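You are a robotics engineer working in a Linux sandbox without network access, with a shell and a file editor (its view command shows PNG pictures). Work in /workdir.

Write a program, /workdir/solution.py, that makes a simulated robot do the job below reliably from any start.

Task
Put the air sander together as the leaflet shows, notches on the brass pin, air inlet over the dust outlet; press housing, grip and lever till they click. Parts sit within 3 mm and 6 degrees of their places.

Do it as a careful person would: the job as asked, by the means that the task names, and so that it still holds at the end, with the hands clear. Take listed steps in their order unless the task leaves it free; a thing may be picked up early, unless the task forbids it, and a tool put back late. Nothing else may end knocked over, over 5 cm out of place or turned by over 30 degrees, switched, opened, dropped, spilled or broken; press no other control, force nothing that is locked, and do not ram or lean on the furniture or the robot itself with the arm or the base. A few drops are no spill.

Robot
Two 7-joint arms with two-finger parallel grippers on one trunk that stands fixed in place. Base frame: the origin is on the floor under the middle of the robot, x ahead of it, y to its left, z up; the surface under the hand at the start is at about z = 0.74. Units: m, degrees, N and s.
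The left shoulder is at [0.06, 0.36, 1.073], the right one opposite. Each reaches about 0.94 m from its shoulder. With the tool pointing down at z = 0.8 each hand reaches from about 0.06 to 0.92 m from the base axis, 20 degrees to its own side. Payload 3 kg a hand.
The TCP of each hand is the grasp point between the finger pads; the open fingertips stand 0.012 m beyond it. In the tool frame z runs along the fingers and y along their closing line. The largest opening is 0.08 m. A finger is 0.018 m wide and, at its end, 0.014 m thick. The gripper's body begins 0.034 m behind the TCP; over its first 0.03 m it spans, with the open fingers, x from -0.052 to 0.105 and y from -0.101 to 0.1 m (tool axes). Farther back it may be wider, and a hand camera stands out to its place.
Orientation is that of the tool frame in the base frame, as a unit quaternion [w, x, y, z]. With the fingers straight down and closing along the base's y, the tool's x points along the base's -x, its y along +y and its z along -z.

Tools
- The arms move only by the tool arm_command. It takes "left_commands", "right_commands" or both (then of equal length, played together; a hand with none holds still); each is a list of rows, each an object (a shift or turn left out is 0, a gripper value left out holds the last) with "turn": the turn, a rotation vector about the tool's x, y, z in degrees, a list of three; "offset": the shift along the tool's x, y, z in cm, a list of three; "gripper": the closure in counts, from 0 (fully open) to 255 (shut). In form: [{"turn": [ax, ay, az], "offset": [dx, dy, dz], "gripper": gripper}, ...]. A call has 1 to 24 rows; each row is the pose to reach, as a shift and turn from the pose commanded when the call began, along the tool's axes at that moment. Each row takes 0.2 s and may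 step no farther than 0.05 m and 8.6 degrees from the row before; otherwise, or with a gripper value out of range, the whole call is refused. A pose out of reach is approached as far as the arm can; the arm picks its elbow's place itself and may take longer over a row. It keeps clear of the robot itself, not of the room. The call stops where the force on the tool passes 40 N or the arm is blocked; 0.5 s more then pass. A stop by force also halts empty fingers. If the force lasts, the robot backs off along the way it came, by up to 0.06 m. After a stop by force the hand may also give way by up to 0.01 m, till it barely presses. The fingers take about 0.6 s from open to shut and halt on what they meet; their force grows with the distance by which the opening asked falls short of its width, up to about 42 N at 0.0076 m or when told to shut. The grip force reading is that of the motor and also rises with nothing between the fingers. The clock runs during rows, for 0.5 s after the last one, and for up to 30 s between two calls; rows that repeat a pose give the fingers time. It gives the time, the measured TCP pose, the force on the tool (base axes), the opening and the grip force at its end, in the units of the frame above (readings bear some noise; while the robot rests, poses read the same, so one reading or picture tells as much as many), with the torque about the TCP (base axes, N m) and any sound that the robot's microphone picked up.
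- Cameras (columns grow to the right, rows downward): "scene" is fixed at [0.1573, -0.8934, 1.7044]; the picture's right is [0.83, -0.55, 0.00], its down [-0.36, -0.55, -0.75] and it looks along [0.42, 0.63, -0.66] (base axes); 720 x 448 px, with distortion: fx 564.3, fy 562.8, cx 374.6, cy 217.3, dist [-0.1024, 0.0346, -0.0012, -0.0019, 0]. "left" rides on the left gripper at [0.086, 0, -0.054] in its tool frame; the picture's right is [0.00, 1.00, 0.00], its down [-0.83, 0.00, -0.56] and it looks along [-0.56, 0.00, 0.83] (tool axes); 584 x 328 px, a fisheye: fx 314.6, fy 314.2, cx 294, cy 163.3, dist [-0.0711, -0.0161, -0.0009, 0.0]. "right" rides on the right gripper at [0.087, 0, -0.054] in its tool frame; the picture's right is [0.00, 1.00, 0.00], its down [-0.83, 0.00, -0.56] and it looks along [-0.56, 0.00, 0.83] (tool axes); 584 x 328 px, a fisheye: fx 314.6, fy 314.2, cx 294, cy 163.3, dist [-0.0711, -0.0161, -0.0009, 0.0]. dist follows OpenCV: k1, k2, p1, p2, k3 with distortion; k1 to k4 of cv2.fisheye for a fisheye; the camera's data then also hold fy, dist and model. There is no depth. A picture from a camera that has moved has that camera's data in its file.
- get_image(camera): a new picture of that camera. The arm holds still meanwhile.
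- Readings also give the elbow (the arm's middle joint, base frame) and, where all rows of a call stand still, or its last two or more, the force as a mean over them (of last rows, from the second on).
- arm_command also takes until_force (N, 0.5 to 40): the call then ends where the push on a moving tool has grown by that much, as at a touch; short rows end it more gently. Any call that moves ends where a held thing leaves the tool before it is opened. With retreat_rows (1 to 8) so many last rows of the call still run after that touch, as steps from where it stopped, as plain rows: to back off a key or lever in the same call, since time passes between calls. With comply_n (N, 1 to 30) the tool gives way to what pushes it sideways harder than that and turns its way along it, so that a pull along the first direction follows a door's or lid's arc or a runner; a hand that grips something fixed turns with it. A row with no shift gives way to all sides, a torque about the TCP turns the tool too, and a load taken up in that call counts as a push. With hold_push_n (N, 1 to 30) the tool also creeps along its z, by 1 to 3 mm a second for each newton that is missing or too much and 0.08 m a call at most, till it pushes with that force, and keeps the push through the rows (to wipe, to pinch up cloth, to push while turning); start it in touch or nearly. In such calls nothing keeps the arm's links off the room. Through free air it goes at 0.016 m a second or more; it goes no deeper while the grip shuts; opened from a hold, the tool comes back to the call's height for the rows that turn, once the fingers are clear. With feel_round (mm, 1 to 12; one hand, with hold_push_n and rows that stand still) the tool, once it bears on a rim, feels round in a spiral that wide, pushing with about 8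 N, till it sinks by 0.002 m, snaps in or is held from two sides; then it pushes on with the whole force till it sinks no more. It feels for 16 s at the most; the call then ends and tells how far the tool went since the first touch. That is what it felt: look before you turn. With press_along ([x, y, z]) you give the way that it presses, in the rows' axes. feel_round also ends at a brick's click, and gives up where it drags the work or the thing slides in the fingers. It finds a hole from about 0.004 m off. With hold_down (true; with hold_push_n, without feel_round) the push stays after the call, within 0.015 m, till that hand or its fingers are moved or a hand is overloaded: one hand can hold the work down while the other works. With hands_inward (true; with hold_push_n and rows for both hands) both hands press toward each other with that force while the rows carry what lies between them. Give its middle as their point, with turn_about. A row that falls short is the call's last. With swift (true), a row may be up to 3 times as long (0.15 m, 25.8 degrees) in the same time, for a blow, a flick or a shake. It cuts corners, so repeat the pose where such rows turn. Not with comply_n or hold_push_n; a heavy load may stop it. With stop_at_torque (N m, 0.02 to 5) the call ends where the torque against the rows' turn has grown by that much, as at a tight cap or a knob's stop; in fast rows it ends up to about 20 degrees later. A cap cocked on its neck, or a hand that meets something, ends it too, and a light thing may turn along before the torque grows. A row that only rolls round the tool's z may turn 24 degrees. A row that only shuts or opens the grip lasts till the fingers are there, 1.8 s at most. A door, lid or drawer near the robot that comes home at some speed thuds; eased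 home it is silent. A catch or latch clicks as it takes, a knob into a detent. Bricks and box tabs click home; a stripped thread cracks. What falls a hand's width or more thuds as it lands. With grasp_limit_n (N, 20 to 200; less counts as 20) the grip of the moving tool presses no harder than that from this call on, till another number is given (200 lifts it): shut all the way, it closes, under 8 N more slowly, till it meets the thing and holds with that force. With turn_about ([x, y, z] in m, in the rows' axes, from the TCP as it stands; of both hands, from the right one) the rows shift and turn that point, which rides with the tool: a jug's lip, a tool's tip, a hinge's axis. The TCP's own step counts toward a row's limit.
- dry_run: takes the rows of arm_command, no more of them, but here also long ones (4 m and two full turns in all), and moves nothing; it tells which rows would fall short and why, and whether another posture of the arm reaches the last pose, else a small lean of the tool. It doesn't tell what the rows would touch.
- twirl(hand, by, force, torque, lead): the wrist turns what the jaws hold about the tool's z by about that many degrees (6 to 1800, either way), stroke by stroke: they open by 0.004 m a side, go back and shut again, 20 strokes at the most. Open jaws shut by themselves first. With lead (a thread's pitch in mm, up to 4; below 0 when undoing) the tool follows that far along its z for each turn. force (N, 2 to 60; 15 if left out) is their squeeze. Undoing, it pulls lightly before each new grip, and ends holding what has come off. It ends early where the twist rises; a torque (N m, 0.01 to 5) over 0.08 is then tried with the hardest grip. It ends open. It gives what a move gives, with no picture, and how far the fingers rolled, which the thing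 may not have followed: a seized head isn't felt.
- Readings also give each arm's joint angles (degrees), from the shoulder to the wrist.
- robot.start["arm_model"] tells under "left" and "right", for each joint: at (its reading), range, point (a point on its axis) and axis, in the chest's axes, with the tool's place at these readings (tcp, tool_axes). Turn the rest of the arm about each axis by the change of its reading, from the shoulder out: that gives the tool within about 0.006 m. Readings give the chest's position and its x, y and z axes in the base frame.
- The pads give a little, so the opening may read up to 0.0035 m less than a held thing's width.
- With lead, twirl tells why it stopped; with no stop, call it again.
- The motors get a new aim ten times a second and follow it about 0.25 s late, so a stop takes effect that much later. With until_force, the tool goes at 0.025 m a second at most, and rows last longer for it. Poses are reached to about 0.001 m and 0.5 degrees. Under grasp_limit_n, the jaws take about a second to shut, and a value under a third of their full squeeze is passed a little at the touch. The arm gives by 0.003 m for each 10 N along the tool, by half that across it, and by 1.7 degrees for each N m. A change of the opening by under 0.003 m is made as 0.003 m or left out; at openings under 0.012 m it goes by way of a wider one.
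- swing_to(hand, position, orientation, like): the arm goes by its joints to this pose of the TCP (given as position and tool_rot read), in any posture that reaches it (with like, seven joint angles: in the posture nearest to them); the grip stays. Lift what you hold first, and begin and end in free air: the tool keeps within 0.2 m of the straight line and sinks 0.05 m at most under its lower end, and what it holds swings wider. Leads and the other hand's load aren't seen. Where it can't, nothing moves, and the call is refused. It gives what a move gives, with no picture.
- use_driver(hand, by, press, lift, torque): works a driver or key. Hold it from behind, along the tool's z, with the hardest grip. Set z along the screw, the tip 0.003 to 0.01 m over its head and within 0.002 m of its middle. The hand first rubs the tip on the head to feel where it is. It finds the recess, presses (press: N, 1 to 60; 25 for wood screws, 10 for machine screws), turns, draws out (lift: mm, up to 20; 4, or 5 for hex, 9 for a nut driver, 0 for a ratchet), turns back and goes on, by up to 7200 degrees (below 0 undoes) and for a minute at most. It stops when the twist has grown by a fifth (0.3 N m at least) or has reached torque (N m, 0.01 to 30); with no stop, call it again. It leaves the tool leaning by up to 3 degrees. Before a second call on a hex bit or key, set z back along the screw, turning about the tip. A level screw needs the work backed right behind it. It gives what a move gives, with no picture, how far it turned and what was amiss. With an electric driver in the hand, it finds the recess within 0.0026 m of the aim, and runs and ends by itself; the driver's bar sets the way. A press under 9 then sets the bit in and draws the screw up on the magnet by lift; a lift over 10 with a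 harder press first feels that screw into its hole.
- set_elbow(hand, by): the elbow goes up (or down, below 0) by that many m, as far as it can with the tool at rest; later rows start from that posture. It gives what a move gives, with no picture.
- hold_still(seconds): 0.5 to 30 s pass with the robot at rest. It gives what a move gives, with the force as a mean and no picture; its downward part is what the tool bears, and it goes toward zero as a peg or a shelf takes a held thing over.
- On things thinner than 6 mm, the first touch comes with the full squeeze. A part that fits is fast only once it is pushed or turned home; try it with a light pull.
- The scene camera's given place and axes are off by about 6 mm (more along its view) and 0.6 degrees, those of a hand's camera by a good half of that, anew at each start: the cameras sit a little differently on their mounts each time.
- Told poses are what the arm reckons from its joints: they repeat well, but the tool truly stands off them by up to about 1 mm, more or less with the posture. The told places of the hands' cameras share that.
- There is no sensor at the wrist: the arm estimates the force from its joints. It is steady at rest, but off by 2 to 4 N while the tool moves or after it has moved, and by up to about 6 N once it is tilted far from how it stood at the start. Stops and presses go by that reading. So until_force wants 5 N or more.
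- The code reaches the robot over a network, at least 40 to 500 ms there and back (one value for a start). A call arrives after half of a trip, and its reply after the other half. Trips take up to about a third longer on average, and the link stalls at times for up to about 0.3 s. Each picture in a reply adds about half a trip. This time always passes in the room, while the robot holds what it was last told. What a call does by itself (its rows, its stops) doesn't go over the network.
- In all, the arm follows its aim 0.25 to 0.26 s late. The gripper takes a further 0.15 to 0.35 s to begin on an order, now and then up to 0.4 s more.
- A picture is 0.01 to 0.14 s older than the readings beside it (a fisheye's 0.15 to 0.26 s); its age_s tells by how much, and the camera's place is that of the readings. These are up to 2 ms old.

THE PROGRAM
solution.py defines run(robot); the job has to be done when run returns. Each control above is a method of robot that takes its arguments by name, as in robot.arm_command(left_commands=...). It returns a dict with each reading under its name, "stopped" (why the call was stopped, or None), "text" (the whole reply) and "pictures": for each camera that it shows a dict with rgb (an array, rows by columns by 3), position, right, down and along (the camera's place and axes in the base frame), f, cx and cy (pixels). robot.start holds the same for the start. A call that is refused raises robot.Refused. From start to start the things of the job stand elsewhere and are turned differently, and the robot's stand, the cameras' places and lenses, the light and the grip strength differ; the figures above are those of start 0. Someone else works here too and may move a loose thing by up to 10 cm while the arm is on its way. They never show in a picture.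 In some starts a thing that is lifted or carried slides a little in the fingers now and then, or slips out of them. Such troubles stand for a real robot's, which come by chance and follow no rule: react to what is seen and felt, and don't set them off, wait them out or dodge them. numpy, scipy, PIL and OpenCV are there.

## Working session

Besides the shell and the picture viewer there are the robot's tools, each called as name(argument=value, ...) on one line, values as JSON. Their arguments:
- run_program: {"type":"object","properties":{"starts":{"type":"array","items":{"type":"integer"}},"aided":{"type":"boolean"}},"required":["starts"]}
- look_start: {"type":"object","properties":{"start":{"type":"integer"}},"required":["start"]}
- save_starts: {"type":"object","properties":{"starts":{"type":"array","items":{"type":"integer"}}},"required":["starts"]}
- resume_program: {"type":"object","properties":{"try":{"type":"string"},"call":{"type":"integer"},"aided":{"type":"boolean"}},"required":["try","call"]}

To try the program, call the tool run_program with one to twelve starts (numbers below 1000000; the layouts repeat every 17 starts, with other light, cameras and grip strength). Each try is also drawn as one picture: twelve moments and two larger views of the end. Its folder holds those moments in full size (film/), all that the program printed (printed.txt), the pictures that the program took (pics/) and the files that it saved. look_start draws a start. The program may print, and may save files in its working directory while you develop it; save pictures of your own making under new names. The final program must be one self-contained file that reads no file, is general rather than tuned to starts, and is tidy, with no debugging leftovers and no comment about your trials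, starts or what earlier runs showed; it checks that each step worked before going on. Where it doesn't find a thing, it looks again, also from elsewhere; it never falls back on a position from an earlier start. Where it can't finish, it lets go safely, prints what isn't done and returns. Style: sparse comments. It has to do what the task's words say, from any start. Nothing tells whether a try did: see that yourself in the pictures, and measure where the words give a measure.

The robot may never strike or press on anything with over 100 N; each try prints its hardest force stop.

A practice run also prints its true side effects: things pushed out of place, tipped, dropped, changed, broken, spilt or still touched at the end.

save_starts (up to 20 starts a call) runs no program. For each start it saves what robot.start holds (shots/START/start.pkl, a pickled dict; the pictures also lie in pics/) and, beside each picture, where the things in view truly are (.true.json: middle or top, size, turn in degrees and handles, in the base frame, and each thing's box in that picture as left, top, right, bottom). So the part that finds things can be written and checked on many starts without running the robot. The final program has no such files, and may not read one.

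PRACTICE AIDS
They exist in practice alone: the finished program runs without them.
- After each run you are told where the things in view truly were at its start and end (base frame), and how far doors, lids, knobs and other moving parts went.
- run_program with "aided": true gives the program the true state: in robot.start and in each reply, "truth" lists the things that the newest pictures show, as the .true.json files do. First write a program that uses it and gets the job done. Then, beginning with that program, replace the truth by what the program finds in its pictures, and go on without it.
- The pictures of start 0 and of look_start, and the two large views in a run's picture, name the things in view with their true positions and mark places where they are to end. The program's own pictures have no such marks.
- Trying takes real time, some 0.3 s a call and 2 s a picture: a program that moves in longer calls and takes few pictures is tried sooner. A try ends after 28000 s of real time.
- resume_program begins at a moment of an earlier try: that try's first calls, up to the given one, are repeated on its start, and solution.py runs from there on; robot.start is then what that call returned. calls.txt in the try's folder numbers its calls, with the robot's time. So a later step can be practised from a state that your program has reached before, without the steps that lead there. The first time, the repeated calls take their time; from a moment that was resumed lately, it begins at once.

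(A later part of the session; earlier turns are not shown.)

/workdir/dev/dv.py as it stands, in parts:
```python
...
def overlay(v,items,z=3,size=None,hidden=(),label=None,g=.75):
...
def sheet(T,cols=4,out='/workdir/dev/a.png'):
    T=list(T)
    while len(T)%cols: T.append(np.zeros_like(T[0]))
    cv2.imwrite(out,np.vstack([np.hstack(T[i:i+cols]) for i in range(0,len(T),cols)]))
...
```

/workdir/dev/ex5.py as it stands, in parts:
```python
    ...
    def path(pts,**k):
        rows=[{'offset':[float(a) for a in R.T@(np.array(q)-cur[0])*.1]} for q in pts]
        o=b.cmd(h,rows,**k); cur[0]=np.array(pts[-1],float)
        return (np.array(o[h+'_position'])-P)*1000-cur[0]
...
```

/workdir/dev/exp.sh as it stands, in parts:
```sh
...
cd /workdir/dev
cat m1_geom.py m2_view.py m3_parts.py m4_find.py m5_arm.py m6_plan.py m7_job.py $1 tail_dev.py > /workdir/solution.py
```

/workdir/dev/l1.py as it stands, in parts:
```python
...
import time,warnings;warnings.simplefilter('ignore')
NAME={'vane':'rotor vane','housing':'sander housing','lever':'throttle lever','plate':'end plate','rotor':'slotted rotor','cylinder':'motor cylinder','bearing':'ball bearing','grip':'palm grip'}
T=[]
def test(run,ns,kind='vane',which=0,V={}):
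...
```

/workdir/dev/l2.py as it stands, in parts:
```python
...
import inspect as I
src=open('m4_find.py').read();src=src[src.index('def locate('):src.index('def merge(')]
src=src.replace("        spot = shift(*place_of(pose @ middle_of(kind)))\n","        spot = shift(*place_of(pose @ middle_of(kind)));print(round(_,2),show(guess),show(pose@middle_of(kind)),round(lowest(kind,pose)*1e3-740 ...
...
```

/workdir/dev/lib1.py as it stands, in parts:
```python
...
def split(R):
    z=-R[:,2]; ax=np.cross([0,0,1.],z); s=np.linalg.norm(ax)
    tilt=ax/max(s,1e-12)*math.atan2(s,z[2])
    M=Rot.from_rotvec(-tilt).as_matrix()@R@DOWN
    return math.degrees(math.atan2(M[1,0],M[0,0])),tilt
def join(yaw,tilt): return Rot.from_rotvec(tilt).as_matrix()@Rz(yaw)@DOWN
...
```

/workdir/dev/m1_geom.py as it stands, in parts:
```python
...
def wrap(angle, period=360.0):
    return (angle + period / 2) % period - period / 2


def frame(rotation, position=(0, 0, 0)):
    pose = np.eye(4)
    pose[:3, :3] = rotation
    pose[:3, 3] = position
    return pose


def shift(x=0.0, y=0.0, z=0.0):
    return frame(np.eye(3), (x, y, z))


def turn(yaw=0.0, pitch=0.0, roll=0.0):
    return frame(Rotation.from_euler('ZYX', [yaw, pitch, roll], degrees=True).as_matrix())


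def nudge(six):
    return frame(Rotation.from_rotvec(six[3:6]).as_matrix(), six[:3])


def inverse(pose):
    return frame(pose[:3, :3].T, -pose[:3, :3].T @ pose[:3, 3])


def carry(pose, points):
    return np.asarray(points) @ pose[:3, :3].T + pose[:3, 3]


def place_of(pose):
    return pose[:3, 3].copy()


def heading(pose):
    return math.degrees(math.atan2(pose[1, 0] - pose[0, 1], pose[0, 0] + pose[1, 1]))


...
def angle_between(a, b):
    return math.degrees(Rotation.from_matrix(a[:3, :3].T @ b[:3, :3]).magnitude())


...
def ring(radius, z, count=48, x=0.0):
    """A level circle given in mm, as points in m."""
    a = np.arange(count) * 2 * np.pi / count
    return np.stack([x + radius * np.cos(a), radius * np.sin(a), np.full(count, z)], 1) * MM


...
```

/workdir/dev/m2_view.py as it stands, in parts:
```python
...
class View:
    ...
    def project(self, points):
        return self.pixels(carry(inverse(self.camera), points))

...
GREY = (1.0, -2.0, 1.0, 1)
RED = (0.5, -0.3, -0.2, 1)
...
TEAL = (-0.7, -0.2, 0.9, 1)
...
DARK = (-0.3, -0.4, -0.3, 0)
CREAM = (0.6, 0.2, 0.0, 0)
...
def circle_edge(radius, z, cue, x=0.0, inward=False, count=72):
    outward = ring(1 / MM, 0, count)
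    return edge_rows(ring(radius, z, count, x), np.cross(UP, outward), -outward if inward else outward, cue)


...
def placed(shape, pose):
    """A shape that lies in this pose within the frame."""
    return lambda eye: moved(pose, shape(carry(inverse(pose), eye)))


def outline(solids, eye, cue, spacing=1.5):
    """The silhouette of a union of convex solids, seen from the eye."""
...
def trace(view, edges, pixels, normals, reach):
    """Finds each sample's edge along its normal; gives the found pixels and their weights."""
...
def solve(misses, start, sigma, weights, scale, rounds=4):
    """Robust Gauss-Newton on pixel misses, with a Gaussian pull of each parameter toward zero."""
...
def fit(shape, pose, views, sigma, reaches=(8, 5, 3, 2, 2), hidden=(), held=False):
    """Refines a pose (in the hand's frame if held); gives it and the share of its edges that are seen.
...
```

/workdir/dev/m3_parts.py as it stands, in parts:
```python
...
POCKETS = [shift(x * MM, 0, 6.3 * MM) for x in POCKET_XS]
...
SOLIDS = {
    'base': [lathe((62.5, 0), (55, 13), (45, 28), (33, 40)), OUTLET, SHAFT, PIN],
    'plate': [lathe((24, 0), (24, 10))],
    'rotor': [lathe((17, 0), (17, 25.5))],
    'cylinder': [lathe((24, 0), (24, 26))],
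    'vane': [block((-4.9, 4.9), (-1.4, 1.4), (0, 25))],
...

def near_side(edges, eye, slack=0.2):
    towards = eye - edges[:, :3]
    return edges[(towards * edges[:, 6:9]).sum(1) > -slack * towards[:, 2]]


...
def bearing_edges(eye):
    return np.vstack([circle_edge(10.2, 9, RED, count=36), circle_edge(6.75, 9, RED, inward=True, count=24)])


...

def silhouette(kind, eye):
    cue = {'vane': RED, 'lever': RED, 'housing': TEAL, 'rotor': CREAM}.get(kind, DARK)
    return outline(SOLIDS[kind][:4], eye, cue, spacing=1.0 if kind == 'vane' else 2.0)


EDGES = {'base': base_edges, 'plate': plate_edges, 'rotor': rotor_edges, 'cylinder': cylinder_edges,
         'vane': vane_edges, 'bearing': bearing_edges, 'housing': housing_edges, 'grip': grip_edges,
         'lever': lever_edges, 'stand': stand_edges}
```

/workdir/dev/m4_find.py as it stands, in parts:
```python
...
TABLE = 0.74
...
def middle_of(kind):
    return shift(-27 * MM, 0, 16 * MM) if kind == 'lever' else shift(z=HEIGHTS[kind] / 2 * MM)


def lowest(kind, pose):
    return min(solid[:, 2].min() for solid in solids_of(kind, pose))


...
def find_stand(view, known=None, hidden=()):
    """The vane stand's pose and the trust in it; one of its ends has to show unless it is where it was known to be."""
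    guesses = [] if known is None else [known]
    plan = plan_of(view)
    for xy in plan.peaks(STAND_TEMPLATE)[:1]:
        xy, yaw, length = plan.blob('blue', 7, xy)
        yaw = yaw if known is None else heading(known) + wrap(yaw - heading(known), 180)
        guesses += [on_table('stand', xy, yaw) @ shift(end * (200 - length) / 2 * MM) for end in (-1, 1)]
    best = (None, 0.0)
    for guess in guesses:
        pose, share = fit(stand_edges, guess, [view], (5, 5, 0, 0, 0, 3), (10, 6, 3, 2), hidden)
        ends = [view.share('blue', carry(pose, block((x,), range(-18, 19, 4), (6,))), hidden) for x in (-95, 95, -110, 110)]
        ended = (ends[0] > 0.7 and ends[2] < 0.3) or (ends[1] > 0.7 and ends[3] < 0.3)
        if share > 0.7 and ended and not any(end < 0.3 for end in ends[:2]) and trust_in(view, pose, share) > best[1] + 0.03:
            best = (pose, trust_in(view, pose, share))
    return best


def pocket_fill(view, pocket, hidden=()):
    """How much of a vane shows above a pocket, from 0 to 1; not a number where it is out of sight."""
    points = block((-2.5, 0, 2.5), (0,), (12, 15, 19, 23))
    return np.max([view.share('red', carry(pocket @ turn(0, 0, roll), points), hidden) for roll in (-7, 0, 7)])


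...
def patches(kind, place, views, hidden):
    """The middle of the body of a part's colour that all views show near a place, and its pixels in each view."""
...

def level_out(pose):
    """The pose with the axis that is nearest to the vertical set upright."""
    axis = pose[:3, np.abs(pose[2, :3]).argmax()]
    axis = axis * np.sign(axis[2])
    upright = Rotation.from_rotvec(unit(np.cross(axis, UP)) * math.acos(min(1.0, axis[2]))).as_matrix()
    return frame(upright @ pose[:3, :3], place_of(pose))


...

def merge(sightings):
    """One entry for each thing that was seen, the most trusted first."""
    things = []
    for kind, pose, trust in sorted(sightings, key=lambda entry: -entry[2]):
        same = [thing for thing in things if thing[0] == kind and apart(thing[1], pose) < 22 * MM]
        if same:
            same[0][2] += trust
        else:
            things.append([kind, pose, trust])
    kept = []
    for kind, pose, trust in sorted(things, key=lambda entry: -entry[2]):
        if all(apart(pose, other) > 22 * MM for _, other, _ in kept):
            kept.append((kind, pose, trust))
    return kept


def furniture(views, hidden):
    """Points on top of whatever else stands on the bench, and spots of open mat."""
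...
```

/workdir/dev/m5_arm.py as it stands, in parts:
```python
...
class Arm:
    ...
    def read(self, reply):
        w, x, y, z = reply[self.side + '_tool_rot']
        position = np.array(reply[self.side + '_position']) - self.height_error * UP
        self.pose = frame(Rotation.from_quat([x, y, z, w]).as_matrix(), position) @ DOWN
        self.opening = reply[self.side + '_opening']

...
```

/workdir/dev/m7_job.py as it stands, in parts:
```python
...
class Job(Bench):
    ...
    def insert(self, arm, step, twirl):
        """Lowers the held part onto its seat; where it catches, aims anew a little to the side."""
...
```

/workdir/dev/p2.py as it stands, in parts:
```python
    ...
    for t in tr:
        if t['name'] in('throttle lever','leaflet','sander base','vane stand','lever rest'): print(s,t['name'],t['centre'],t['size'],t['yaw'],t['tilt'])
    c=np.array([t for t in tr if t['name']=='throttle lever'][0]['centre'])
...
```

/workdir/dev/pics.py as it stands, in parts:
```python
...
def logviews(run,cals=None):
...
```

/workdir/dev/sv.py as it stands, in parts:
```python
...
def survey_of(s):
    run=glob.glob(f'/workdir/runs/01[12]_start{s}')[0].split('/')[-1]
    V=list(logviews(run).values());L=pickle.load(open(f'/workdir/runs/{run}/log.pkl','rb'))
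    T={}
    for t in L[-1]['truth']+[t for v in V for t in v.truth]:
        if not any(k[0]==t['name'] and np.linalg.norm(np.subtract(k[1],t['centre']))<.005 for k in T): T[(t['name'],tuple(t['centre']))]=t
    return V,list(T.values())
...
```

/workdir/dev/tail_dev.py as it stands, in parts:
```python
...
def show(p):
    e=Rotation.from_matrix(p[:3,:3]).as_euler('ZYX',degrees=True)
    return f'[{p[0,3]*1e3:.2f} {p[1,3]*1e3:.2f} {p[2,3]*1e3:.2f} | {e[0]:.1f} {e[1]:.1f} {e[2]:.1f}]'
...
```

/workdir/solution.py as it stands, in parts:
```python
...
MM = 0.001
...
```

View /workdir/dev/a.png

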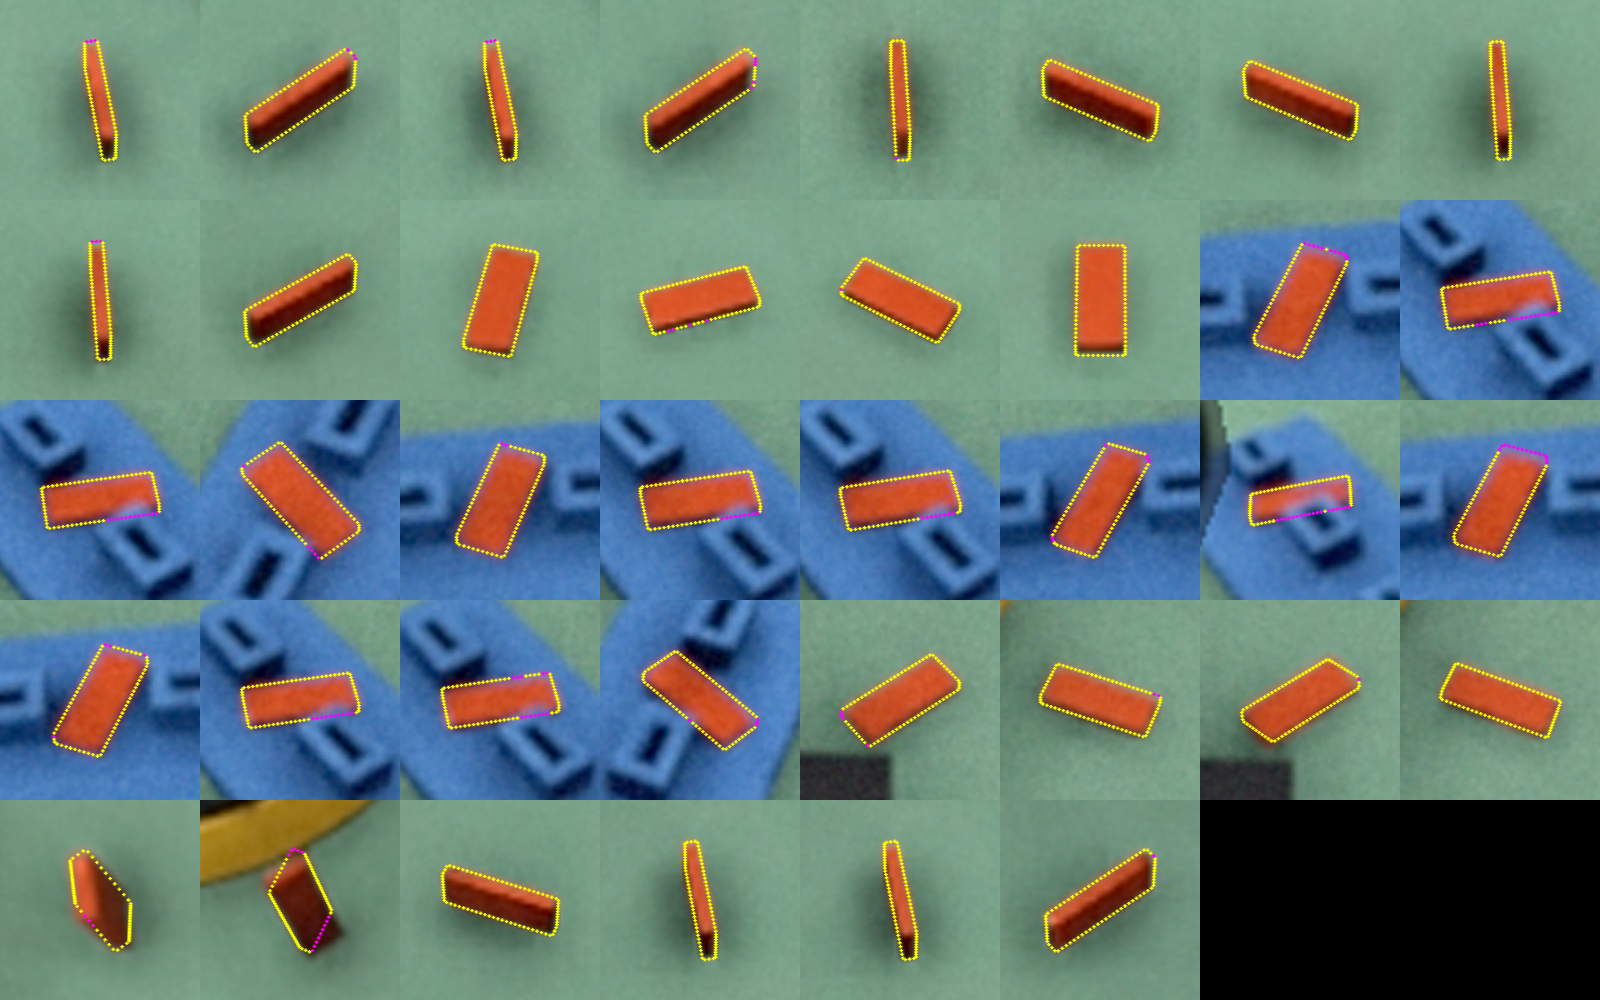

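```bash
cd /workdir/dev; python3 - <<'E'
s=open('m4_find.py').read()
a=s.index("def level_out(");b=s.index("def merge(")
s=s[:a]+'''def rough_poses(corners, middle, views, found):
    """Poses at which these corners span the patches found: level ones on each side, then tilted ones."""
    ways = ring(1 / MM, 0, 16)[:, :2].T
    extents = np.array([(pixels @ ways).max(0) + 0.4 for pixels in found])

    def misses(points):
        return np.stack([(view.project(points) @ ways).max(-2) for view in views], -2) - extents

    sides = [turn(0, *tilt) for tilt in ((0, 0), (0, 180), (0, 90), (0, -90), (90, 0), (-90, 0))]
    level = np.array([(turn(yaw) @ side)[:3, :3] for side in sides for yaw in range(0, 360, 15)])
    for rotations, tilt in ((level, 0.0), (Rotation.random(400, random_state=0).as_matrix(), 0.4)):
        first = misses(corners @ rotations.transpose(0, 2, 1) + middle)
        guesses = []
        for rotation in rotations[np.argsort(np.abs(first + np.roll(first, 8, 2)).sum((1, 2)))[:16]]:
            def off(x):
                return misses(carry(shift(*middle) @ nudge(x) @ frame(rotation), corners)).ravel()

            x = solve(off, np.zeros(6), [8 * MM] * 3 + [tilt, tilt, 0.4], 1.0, 4.0, 8)
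            guesses.append((np.abs(off(x)).mean(), shift(*middle) @ nudge(x) @ frame(rotation)))
        yield from ((pose, tilt > 0) for _, pose in sorted(guesses, key=lambda entry: entry[0])[:6])


def locate(kind, place, views, hidden=()):
    """Finds a part near a place however it lies, from two or more views; gives its pose and the share of its edges seen."""
    middle, found = patches(kind, place, views, hidden)
    if middle is None:
        return None, 0.0
    from_middle, fits = inverse(middle_of(kind)), []
    for pose, tilted in rough_poses(carry(from_middle, np.vstack(SOLIDS[kind][:4])), middle, views, found):
        spot = shift(*place_of(pose))
        rest = inverse(spot) @ pose @ from_middle
        shape = placed(partial(silhouette, kind), rest)
        spot, _ = fit(shape, spot, views, (2, 2, 2, 6 * tilted, 6 * tilted, 6), (5, 3, 2, 2), hidden)
        share = np.mean([fit(shape, spot, [view], (0.5, 0.5, 0, 0, 0, 0), (2, 2), hidden)[1] for view in views])
        if lowest(kind, spot @ rest) > TABLE - 4 * MM:
            fits.append((share - 0.1 * tilted, spot @ rest, share))
    return max(fits, key=lambda entry: entry[0], default=(0, None, 0.0))[1:]


'''+s[b:]
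open('m4_find.py','w').write(s)
E
python3 l1.py; grep -n "housing" ../runs/015_start13/trace.txt | head -20
```

```text
017_start6 (367, 371) [758.59 -81.88 745.16 | 69.1 90.0 0.0] 0.96 low 0.3 [0.758, -0.082, 0.745] 159.0 90 0.6s
017_start6 (383, 387) [758.55 -81.80 745.60 | 69.0 -90.0 0.0] 0.93 low 0.7 [0.758, -0.082, 0.745] 159.0 90 0.6s
017_start9 (1281, 1285) [433.96 5.93 743.56 | 93.2 -90.0 0.0] 0.99 low -1.3 [0.435, 0.006, 0.745] -177.0 90 0.6s
017_start9 (1132, 1136) [434.68 5.35 743.93 | 93.3 90.0 0.0] 1.00 low -1.0 [0.435, 0.006, 0.745] -177.0 90 0.6s
017_start9 (1136, 1140) [434.57 5.43 745.71 | -86.4 90.0 0.0] 0.98 low 0.8 [0.435, 0.006, 0.745] -177.0 90 0.6s
017_start9 (1149, 1153) [412.76 76.62 741.68 | 106.6 0.0 90.0] 0.97 low 0.3 [0.413, 0.077, 0.741] -73.0 90 0.5s
017_start9 (1185, 1189) [392.32 129.39 741.78 | 179.2 0.0 90.0] 1.00 low 0.4 [0.393, 0.13, 0.741] -1.0 90 0.5s
017_start15 (214, 218) [829.11 -131.46 747.69 | 69.7 0.0 -90.0] 0.90 low 6.3 [0.829, -0.131, 0.747] 71.0 90 0.5s
017_start15 (218, 222) [828.87 -131.65 748.25 | -110.8 0.0 90.0] 0.89 low 6.9 [0.829, -0.131, 0.747] 71.0 90 0.6s
017_start15 (229, 233) [829.12 -131.32 748.13 | -110.3 0.0 90.0] 0.93 low 6.7 [0.829, -0.131, 0.747] 71.0 90 0.6s
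017_start15 (233, 237) [829.72 -130.47 746.85 | 69.8 0.0 -90.0] 0.90 low 5.5 [0.829, -0.131, 0.747] 71.0 90 0.5s
017_start15 (334, 339) [829.24 -131.50 748.28 | -110.6 0.0 90.0] 0.80 low 6.9 [0.829, -0.131, 0.747] 71.0 90 0.5s
017_start15 (339, 343) [828.72 -131.25 747.94 | -110.9 0.0 -90.0] 0.91 low 6.5 [0.829, -0.131, 0.747] 71.0 90 0.5s
017_start15 (343, 347) [828.88 -130.61 747.69 | 68.7 0.0 -90.0] 0.87 low 6.3 [0.829, -0.131, 0.747] 71.0 90 0.5s
017_start15 (355, 359) [737.89 -71.55 742.43 | -135.1 -17.7 80.9] 1.00 low -2.3 [0.737, -0.071, 0.741] -144.0 90 0.5s
017_start15 (372, 376) [737.37 -72.04 742.51 | 42.9 14.8 -81.8] 0.99 low -1.8 [0.737, -0.071, 0.741] -144.0 90 0.5s
017_start13 (587, 591) [594.56 -118.08 752.44 | -172.3 0.0 -180.0] 0.99 low -0.1 [0.595, -0.117, 0.753] -171.0 0 0.5s
017_start11 (663, 667) [439.01 235.83 744.57 | -81.0 -90.0 0.0] 1.00 low -0.3 [0.439, 0.236, 0.745] 9.0 90 0.5s
017_start11 (667, 671) [438.87 236.14 745.09 | 99.3 -90.0 0.0] 0.99 low 0.2 [0.439, 0.236, 0.745] 9.0 90 0.6s
367: 447  > assemble housing
368: 447   > inspect housing None
370: 453       settle housing -> ([430.11 -320.18 740.00 | 114.3 0.0 0.0] 0.88)
371: 453   = inspect  -> housing[430.11 -320.18 740.00 | 114.3 0.0 0.0]
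373: 453   > pick housing[430.11 -320.18 740.00 | 114.3 0.0 0.0] Grip(right [0.00 0.00 48.00 | -20.0 0.0 0.0] 0)
374: 457       settle housing -> ([426.70 -323.08 740.00 | 116.2 0.0 0.0] 0.04)
375: 457   X pick Trouble('the housing has moved')
376: 457  X assemble Trouble('the housing has moved')
378: 457  > assemble housing
379: 457   > inspect housing None
381: 461       settle housing -> ([424.95 -328.71 740.00 | 4.6 0.0 0.0] 0.14)
382: 461       settle housing -> ([427.16 -326.23 740.00 | 112.8 0.0 0.0] 0.10)
383: 461    > scan_round housing[430.11 -320.18 740.00 | 114.3 0.0 0.0]
397: 639   X inspect Trouble('no housing can be found')
398: 639  X assemble Trouble('no housing can be found')
400: 639  > assemble housing
401: 639   > inspect housing None
416: 846   X inspect Trouble('no housing can be found')
417: 846  X assemble Trouble('no housing can be found')
419: 846  > assemble housing
```

```bash
cd /workdir/dev; python3 - <<'E'
s=open('m4_find.py').read()
a=s.index("    sides = [turn(0, *tilt)");b=s.index("def locate(")
s=s[:a]+'''    sides = [turn(0, *tilt) for tilt in ((0, 0), (0, 180), (0, 90), (0, -90), (90, 0), (-90, 0))]
    groups = [(np.array([(turn(yaw) @ side)[:3, :3] for yaw in range(0, 360, 15)]), 0.0) for side in sides]
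    groups += [(Rotation.random(150, random_state=seed).as_matrix(), 0.4) for seed in range(6)]
    for rotations, tilt in groups:
        first = misses(corners @ rotations.transpose(0, 2, 1) + middle)
        guesses = []
        for rotation in rotations[np.argsort(np.abs(first + np.roll(first, 8, 2)).sum((1, 2)))[:6]]:
            def off(x):
                return misses(carry(shift(*middle) @ nudge(x) @ frame(rotation), corners)).ravel()

            x = solve(off, np.zeros(6), [8 * MM] * 3 + [tilt, tilt, 0.4], 1.0, 4.0, 8)
            guesses.append((np.abs(off(x)).mean(), shift(*middle) @ nudge(x) @ frame(rotation)))
        yield min(guesses, key=lambda entry: entry[0])[1], tilt > 0


'''+s[b:]
s=s.replace("share - 0.1 * tilted","share - 0.12 * tilted")
open('m4_find.py','w').write(s)
E
python3 l1.py | cut -c1-150; python3 - <<'E'
import sys;sys.path.insert(0,'/workdir/dev')
from l1 import *
V=logviews('015_start13')
for n,v in V.items():
    if 450<n<500: print(n,v.tag,[(t['centre'],t['yaw'],t['tilt']) for t in v.truth if t['name']=='sander housing'],show(v.hand))
E
```

```text
017_start6 (367, 371) [758.59 -81.88 745.16 | 69.1 90.0 0.0] 0.96 low 0.3 [0.758, -0.082, 0.745] 159.0 90 0.8s
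017_start6 (383, 387) [758.55 -81.81 745.60 | 69.1 90.0 0.0] 0.93 low 0.7 [0.758, -0.082, 0.745] 159.0 90 0.7s
017_start9 (1281, 1285) [433.96 5.93 743.56 | -86.8 90.0 0.0] 0.99 low -1.3 [0.435, 0.006, 0.745] -177.0 90 0.8s
017_start9 (1132, 1136) [434.68 5.35 743.93 | 93.3 90.0 0.0] 1.00 low -1.0 [0.435, 0.006, 0.745] -177.0 90 0.8s
017_start9 (1136, 1140) [434.57 5.43 745.71 | -86.4 90.0 0.0] 0.98 low 0.8 [0.435, 0.006, 0.745] -177.0 90 0.8s
017_start9 (1149, 1153) [412.76 76.62 741.68 | 106.6 0.0 90.0] 0.97 low 0.3 [0.413, 0.077, 0.741] -73.0 90 0.8s
017_start9 (1185, 1189) [392.32 129.39 741.78 | 179.2 0.0 90.0] 1.00 low 0.4 [0.393, 0.13, 0.741] -1.0 90 0.8s
017_start15 (214, 218) [829.11 -131.46 747.69 | 69.7 0.0 90.0] 0.89 low 6.3 [0.829, -0.131, 0.747] 71.0 90 0.8s
017_start15 (218, 222) [828.87 -131.65 748.25 | -110.8 0.0 90.0] 0.89 low 6.9 [0.829, -0.131, 0.747] 71.0 90 0.8s
017_start15 (229, 233) [829.12 -131.31 748.12 | 69.7 0.0 90.0] 0.93 low 6.7 [0.829, -0.131, 0.747] 71.0 90 0.8s
017_start15 (233, 237) [829.72 -130.47 746.85 | 69.8 -0.0 90.0] 0.90 low 5.5 [0.829, -0.131, 0.747] 71.0 90 0.8s
017_start15 (334, 339) [829.24 -131.50 748.28 | -110.6 0.0 90.0] 0.80 low 6.9 [0.829, -0.131, 0.747] 71.0 90 0.8s
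017_start15 (339, 343) [828.72 -131.25 747.94 | 69.0 0.0 90.0] 0.91 low 6.5 [0.829, -0.131, 0.747] 71.0 90 0.8s
017_start15 (343, 347) [828.88 -130.61 747.69 | 68.7 0.0 90.0] 0.87 low 6.3 [0.829, -0.131, 0.747] 71.0 90 0.7s
017_start15 (355, 359) [738.01 -71.20 741.81 | 37.0 0.0 90.0] 0.97 low 0.4 [0.737, -0.071, 0.741] -144.0 90 0.7s
017_start15 (372, 376) [737.49 -71.45 741.49 | -142.5 0.0 90.0] 0.89 low 0.1 [0.737, -0.071, 0.741] -144.0 90 0.7s
017_start13 (587, 591) [594.54 -118.16 752.59 | -169.6 0.0 0.0] 0.99 low 0.1 [0.595, -0.117, 0.753] -171.0 0 0.7s
017_start11 (663, 667) [439.01 235.83 744.57 | 99.0 90.0 0.0] 1.00 low -0.3 [0.439, 0.236, 0.745] 9.0 90 0.7s
017_start11 (667, 671) [438.87 236.14 745.10 | -80.7 90.0 0.0] 0.99 low 0.2 [0.439, 0.236, 0.745] 9.0 90 0.8s
453 assemble/inspect [([0.419, -0.294, 0.774], 114.0, 0)] [356.10 -322.70 915.23 | -0.1 0.2 0.0]
457 assemble/pick [([0.466, -0.312, 0.761], 92.0, 90)] [429.90 -320.50 842.53 | 94.3 -0.1 -0.1]
461 assemble/inspect [([0.466, -0.312, 0.761], 92.0, 90)] [360.50 -319.80 914.93 | 0.1 -0.0 0.0]
465 inspect/scan_round [([0.466, -0.312, 0.761], 92.0, 90)] [282.50 -320.30 1029.73 | 0.1 -0.0 0.1]
470 inspect/survey [([0.466, -0.312, 0.761], 92.0, 90)] [656.10 -325.30 1040.03 | 0.0 -0.0 -0.0]
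474 inspect/survey [([0.466, -0.312, 0.761], 92.0, 90)] [416.50 -295.30 1040.43 | 0.1 -0.0 0.0]
480 inspect/survey [([0.466, -0.312, 0.761], 92.0, 90)] [416.40 234.90 1039.74 | 0.1 -0.1 0.1]
484 inspect/survey [([0.466, -0.312, 0.761], 92.0, 90)] [416.00 -45.30 1040.04 | 0.1 -0.1 0.1]
488 inspect/survey [([0.466, -0.312, 0.761], 92.0, 90)] [656.20 -44.80 1040.24 | 0.0 0.0 0.1]
492 inspect/survey [([0.466, -0.312, 0.761], 92.0, 90)] [656.10 254.50 1040.04 | 0.0 0.0 0.1]
```

```bash
cd /workdir/dev; cat > l3.py <<'E'
from l1 import *
import l1
test('015_start13',(461,474),'housing');test('015_start13',(457,461),'housing')
V=logviews('016_start2');ns=list(V)
for kind in ('plate','rotor','cylinder','bearing','housing','grip','lever'):
    T0=open('../runs/016_start2/trace.txt').read().split('\n')
    n=int([l for l in T0 if '> pick '+kind in l][0].split()[0]);i=ns.index(n);vs=[V[ns[i]],V[ns[i+1]]]
    t=min([t for t in vs[1].truth if t['name']==NAME[kind]],key=lambda t:np.linalg.norm(t['centre'][:2]-vs[1].hand[:2,3]))
    p,s=locate(kind,np.array(t['centre']),vs)
    print(kind,round(angle_between(vs[0].hand,vs[1].hand)),p is not None and show(p),round(s,2),t['centre'],t['yaw'])
    if p is not None: T.extend(overlay(v,[(partial(silhouette,kind),p)],None,(260,260)) for v in vs[:2])
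sheet([cv2.resize(t,(260,260)) for t in T],6)
E
python3 l3.py
```

```text
015_start13 (461, 474) [469.37 -339.39 767.43 | 91.3 15.1 -89.7] 0.90 low -1.5 [0.466, -0.312, 0.761] 92.0 90 1.6s
015_start13 (457, 461) [467.52 -339.37 768.13 | 91.4 15.3 -90.0] 0.88 low -0.9 [0.466, -0.312, 0.761] 92.0 90 1.5s
plate 158 [376.44 228.30 740.60 | 26.7 0.0 0.0] 0.44 [0.376, 0.228, 0.745] -152.0
rotor 50 [591.42 -14.23 765.13 | -118.9 0.0 -180.0] 0.86 [0.592, -0.014, 0.753] 92.0
cylinder 81 [391.44 49.75 739.66 | -106.4 0.0 0.0] 0.99 [0.392, 0.05, 0.753] -110.0
bearing 50 [520.48 29.97 745.72 | 100.1 0.0 180.0] 0.68 [0.519, 0.029, 0.744] 36.0
housing 22 [413.23 -378.10 738.79 | 62.0 0.0 0.0] 0.93 [0.426, -0.353, 0.774] 62.0
grip 90 False 0.0 [0.807, 0.115, 0.749] 141.0
lever 55 [646.62 -136.66 741.92 | -156.7 -13.6 0.5] 1.0 [0.673, -0.125, 0.746] -157.0
```

View /workdir/dev/a.png

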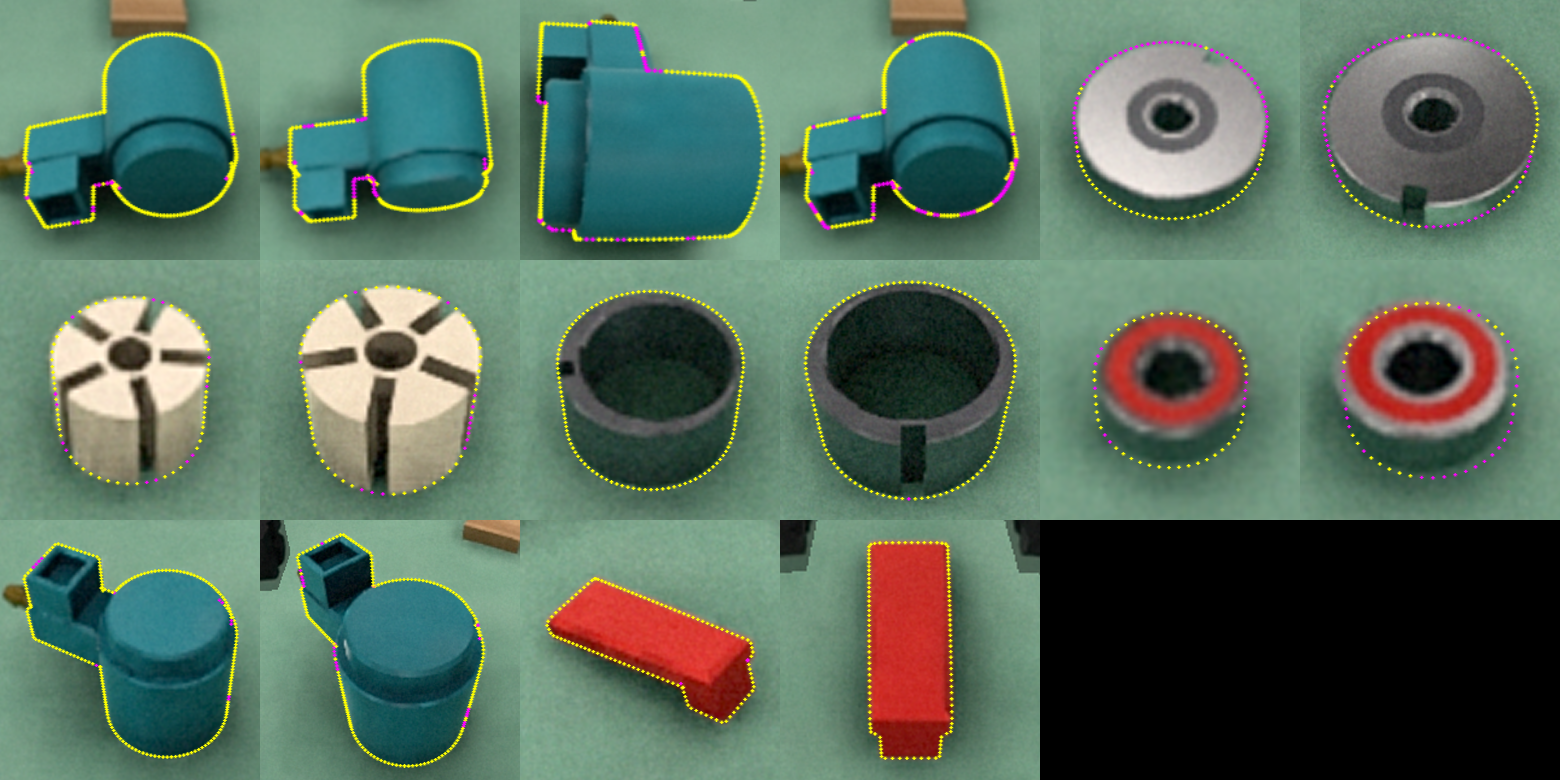

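```bash
cd /workdir/dev; python3 - <<'E'
s=open('m3_parts.py').read()
a=s.index("def silhouette(");b=s.index("EDGES = {")
s=s[:a]+'''def silhouette(kind, eye):
    """The edges that show however a part lies."""
    cue = {'vane': RED, 'lever': RED, 'housing': TEAL, 'rotor': CREAM}.get(kind, DARK)
    edges = outline(SOLIDS[kind][:4], eye, cue, spacing=1.0 if kind == 'vane' else 2.0)
    if kind in FACES:
        face = circle_edge(23.9, 9.3, GREY) if kind == 'plate' else bearing_edges(eye)
        edges = np.vstack([face, edges[edges[:, 2] < 2 * MM]])
    return edges


'''+s[b:]
s=s.replace('''def near_side(''','''# Only the faces of these parts have a colour of their own; their sides mirror the mat.
FACES = {'plate': ring(23.9, 9.5), 'bearing': ring(10.2, 9)}


def near_side(''').replace("}\n\n\n# Only the faces","}\n\n# Only the faces")
open('m3_parts.py','w').write(s)
s=open('m4_find.py').read()
s=s.replace("""    for pose, tilted in rough_poses(carry(from_middle, np.vstack(SOLIDS[kind][:4])), middle, views, found):
""","""    corners = carry(from_middle, FACES.get(kind, np.vstack(SOLIDS[kind][:4])))
    for pose, tilted in rough_poses(corners, middle, views, found):
""")
open('m4_find.py','w').write(s)
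E
cat >> l3.py <<'E'
kind='grip';n=int([l for l in T0 if '> pick '+kind in l][0].split()[0]);i=ns.index(n);vs=[V[ns[i]],V[ns[i+1]]]
m,f=patches('grip',np.array([0.807, 0.115, 0.749]),vs,());print(m,[len(x) for x in f])
ims=[]
for v,p in zip(vs,f):
    im=v.image.clip(0,255).astype(np.uint8)[...,::-1].copy();im[p[:,1],p[:,0]]=(255,0,255);ims.append(im)
sheet(ims,2,'b.png')
E
python3 l3.py
```

```text
015_start13 (461, 474) [469.37 -339.39 767.43 | 91.3 15.1 -89.7] 0.90 low -1.5 [0.466, -0.312, 0.761] 92.0 90 1.6s
015_start13 (457, 461) [467.52 -339.37 768.13 | 91.4 15.3 -90.0] 0.88 low -0.9 [0.466, -0.312, 0.761] 92.0 90 1.7s
plate 158 [376.33 228.71 740.21 | -19.5 0.0 0.0] 0.89 [0.376, 0.228, 0.745] -152.0
rotor 50 [591.42 -14.23 765.13 | -118.9 0.0 -180.0] 0.86 [0.592, -0.014, 0.753] 92.0
cylinder 81 [391.44 49.75 739.66 | -106.4 0.0 0.0] 0.99 [0.392, 0.05, 0.753] -110.0
bearing 50 [519.09 28.66 740.52 | -164.6 0.0 0.0] 0.96 [0.519, 0.029, 0.744] 36.0
housing 22 [413.23 -378.10 738.79 | 62.0 0.0 0.0] 0.93 [0.426, -0.353, 0.774] 62.0
grip 90 False 0.0 [0.807, 0.115, 0.749] 141.0
lever 55 [646.62 -136.66 741.92 | -156.7 -13.6 0.5] 1.0 [0.673, -0.125, 0.746] -157.0
None []Traceback (most recent call last):
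  File "/workdir/dev/l3.py", line 18, in <module>
    sheet(ims,2,'b.png')
    ~~~~~^^^^^^^^^^^^^^^
  File "/workdir/dev/dv.py", line 38, in sheet
    cv2.imwrite(out,np.vstack([np.hstack(T[i:i+cols]) for i in range(0,len(T),cols)]))
                    ~~~~~~~~~^^^^^^^^^^^^^^^^^^^^^^^^^^^^^^^^^^^^^^^^^^^^^^^^^^^^^^^^
    return _nx.concatenate(arrs, 0, dtype=dtype, casting=casting)
           ~~~~~~~~~~~~~~~^^^^^^^^^^^^^^^^^^^^^^^^^^^^^^^^^^^^^^^
ValueError: need at least one array to concatenate
```

View /workdir/dev/b.png

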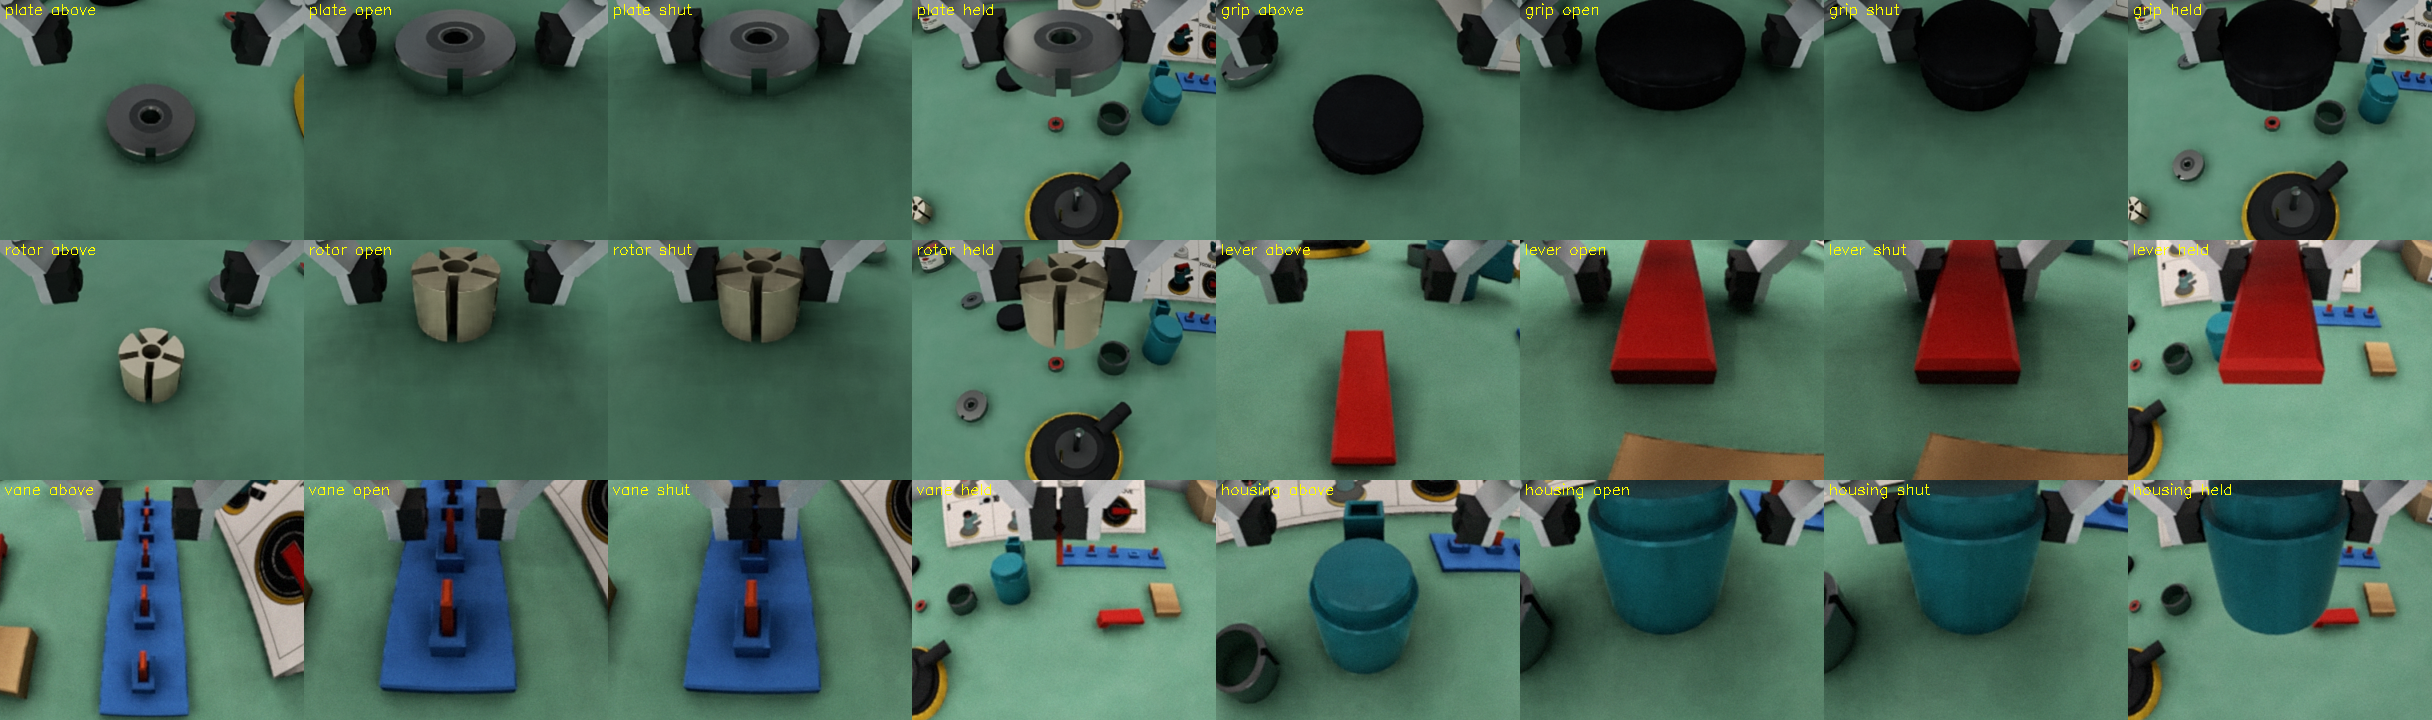

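```bash
cd /workdir/dev; cat > l4.py <<'E'
from l1 import *
V=logviews('016_start4');ns=list(V);T0=open('../runs/016_start4/trace.txt').read().split('\n')
kind='grip';n=int([l for l in T0 if '> pick '+kind in l][0].split()[0]);i=ns.index(n);vs=[V[ns[i]],V[ns[i+1]]]
t=[t for t in vs[1].truth if t['name']==NAME[kind]][0];p,s=locate(kind,np.array(t['centre']),vs);print(show(p),s,t['centre'])
import sv
for s in range(34,51):
    V,tr=sv.survey_of(s);t=[t for t in tr if t['name']=='vane stand'][0];line=f'{s} '
    P=shift(*t['centre'][:2],TABLE)@turn(t['yaw'])
    for v in V:
        p,w=find_stand(v)
        if p is not None:
            d=inverse(P)@p;line+=f"[{d[0,3]*1e3:.0f},{d[1,3]*1e3:.0f},{wrap(heading(d),180):.0f} w{w:.2f} "+' '.join(f'{pocket_fill(v,p@k):.1f}'[-3:].replace('1.0','1').replace('nan','-') for k in POCKETS)+'] '
    F,spots=furniture(V,[]);low=F[np.abs(F[:,2]-TABLE-.016)<1e-6];r=[t for t in tr if t['name']=='lever rest'][0]
    d=np.linalg.norm(low[:,:2]-r['centre'][:2],axis=1)
    print(line,'low',(d<.055).sum(),(d>.055).sum())
E
python3 l4.py
```

```text
[689.92 312.07 740.09 | -19.8 0.0 0.0] 0.9827586206896552 [0.69, 0.312, 0.749]
34 [1,-4,0 w0.42 1 1 1 1 1] [1,-3,1 w0.22 1 1 1 1 0.9] [-6,2,0 w0.19 0.8 0.7 0.8 0.0 1] [-3,1,1 w0.34 1 1 1 0.9 1] [-5,-3,-1 w0.20 1 - 1 - 1]  low 91 0
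35 [0,3,-1 w0.48 0.9 1 0.8 1 1] [3,1,-1 w0.28 1 1 - 1 -] [-4,3,0 w0.30 0.8 0.8 1 0.0 1] [-0,2,0 w0.51 1 1 1 0.9 0.9] [-1,-3,0 w0.27 0.7 0.7 0.9 0.7 1] [-6,-2,0 w0.21 0.8 0.7 0.8 0.5 0.8]  low 91 0
36 [-1,-2,0 w0.56 1 1 1 1 1] [-3,-2,0 w0.28 1 1 1 1 1] [-4,-5,-0 w0.30 0.9 0.8 1 0.7 1]  low 97 7
37 [1,0,-0 w0.50 1 1 1 1 1] [-1,-1,-0 w0.25 0.7 0.7 0.9 0.8 1] [-3,1,-0 w0.33 0.9 0.8 1 0.8 1] [-5,-4,-1 w0.22 - - 0.8 - 1]  low 96 0
38 [-3,-1,0 w0.49 0.9 0.9 0.9 0.9 0.1] [-2,2,0 w0.33 1 0.9 1 1 0.7] [-3,-4,1 w0.66 1 1 1 1 1] [-2,-9,0 w0.36 1 1 0.9 1 0.9] [-5,-10,0 w0.23 0.8 0.7 0.9 0.7 1]  low 84 20
39 [-1,1,-0 w0.39 1 1 1 1 1] [-0,2,0 w0.20 0.9 0.8 0.9 1 0.8] [-9,-5,-0 w0.21 0.9 0.8 1 0.4 1] [-2,-4,-0 w0.34 1 1 1 0.8 1] [-1,-8,-1 w0.21 0.8 0.8 1 - 0.8]  low 95 18
40 [-0,0,-0 w0.32 1 1 1 1 0.9] [1,4,-0 w0.15 0.7 0.9 0.7 0.8 0.7] [-1,-2,-0 w0.22 0.9 0.8 1 0.8 1] [0,-3,-0 w0.37 1 1 1 1 1] [-0,-7,-1 w0.16 0.9 0.8 1 0.9 1]  low 86 0
41 [4,-5,1 w0.42 1 1 0.9 1 1] [3,-8,1 w0.22 0.8 0.8 0.7 0.8 0.7] [3,-5,-0 w0.32 1 1 1 0.9 1] [5,-9,-1 w0.19 - - - - 0.9]  low 94 0
42 [1,4,0 w0.54 1 1 1 1 1] [1,7,0 w0.25 0.8 0.9 0.9 1 0.7] [0,1,1 w0.23 0.6 0.3 0.8 - 1] [1,-1,1 w0.49 1 1 1 0.9 1] [-2,-1,1 w0.25 0.9 - 1 - 1] [-2,0,0 w0.16 0.5 0.4 0.7 0.0 0.8]  low 84 0
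43 [-2,1,-0 w0.53 0.9 0.9 1 0.8 0.7] [-2,2,-0 w0.23 0.7 0.8 0.8 0.8 1] [3,0,-0 w0.40 1 1 1 0.8 1] [4,2,-0 w0.20 - 0.9 - 0.8 1]  low 86 0
44 [2,-1,0 w0.48 1 1 1 1 1] [2,-1,1 w0.27 1 1 1 0.9 -] [7,0,1 w0.27 0.3 0.2 0.8 0.0 1] [2,-2,1 w0.51 1 1 1 1 1] [1,-1,1 w0.28 0.9 1 1 1 1] [4,2,1 w0.19 0.6 0.2 0.8 0.1 0.8]  low 61 0
45 [0,-2,-0 w0.37 1 1 1 1 0.9] [1,-6,-1 w0.21 0.7 0.8 - 0.9 -] [-1,-5,-0 w0.38 0.9 0.8 0.9 0.6 1]  low 94 0
46 [2,-3,0 w0.43 1 1 1 1 1] [3,-4,0 w0.24 1 1 1 0.5 1] [4,7,0 w0.21 0.9 1 1 0.5 1] [2,5,0 w0.40 1 1 1 1 1] [3,7,-0 w0.21 1 1 1 - 1]  low 80 0
47 [-3,5,-0 w0.58 1 1 1 1 0.9] [-2,3,-0 w0.28 1 0.9 0.8 0.9 0.8] [4,4,0 w0.40 1 0.9 1 0.9 1] [3,8,0 w0.22 - - 0.9 0.6 1]  low 58 0
48 [1,2,-0 w0.36 0.9 0.9 0.8 0.8 1] [2,2,-1 w0.19 1 0.9 0.9 0.8 0.8] [5,1,-0 w0.29 1 1 1 0.9 1] [6,1,0 w0.17 - - - - 0.9]  low 98 0
49 [1,-3,-0 w0.40 1 1 1 1 0.9] [1,-5,-0 w0.20 0.5 0.5 0.8 0.4 0.7] [-5,0,-0 w0.18 0.0 0.2 0.2 0.0 0.8] [0,-3,0 w0.29 0.9 0.8 0.9 0.8 1] [-0,-7,-0 w0.19 0.7 - 0.5 - 0.9]  low 98 25
50 [1,-1,0 w0.50 1 1 1 1 1] [2,-4,0 w0.25 1 1 0.9 0.7 1] [4,1,1 w0.32 1 0.9 1 0.8 1]  low 59 0
```

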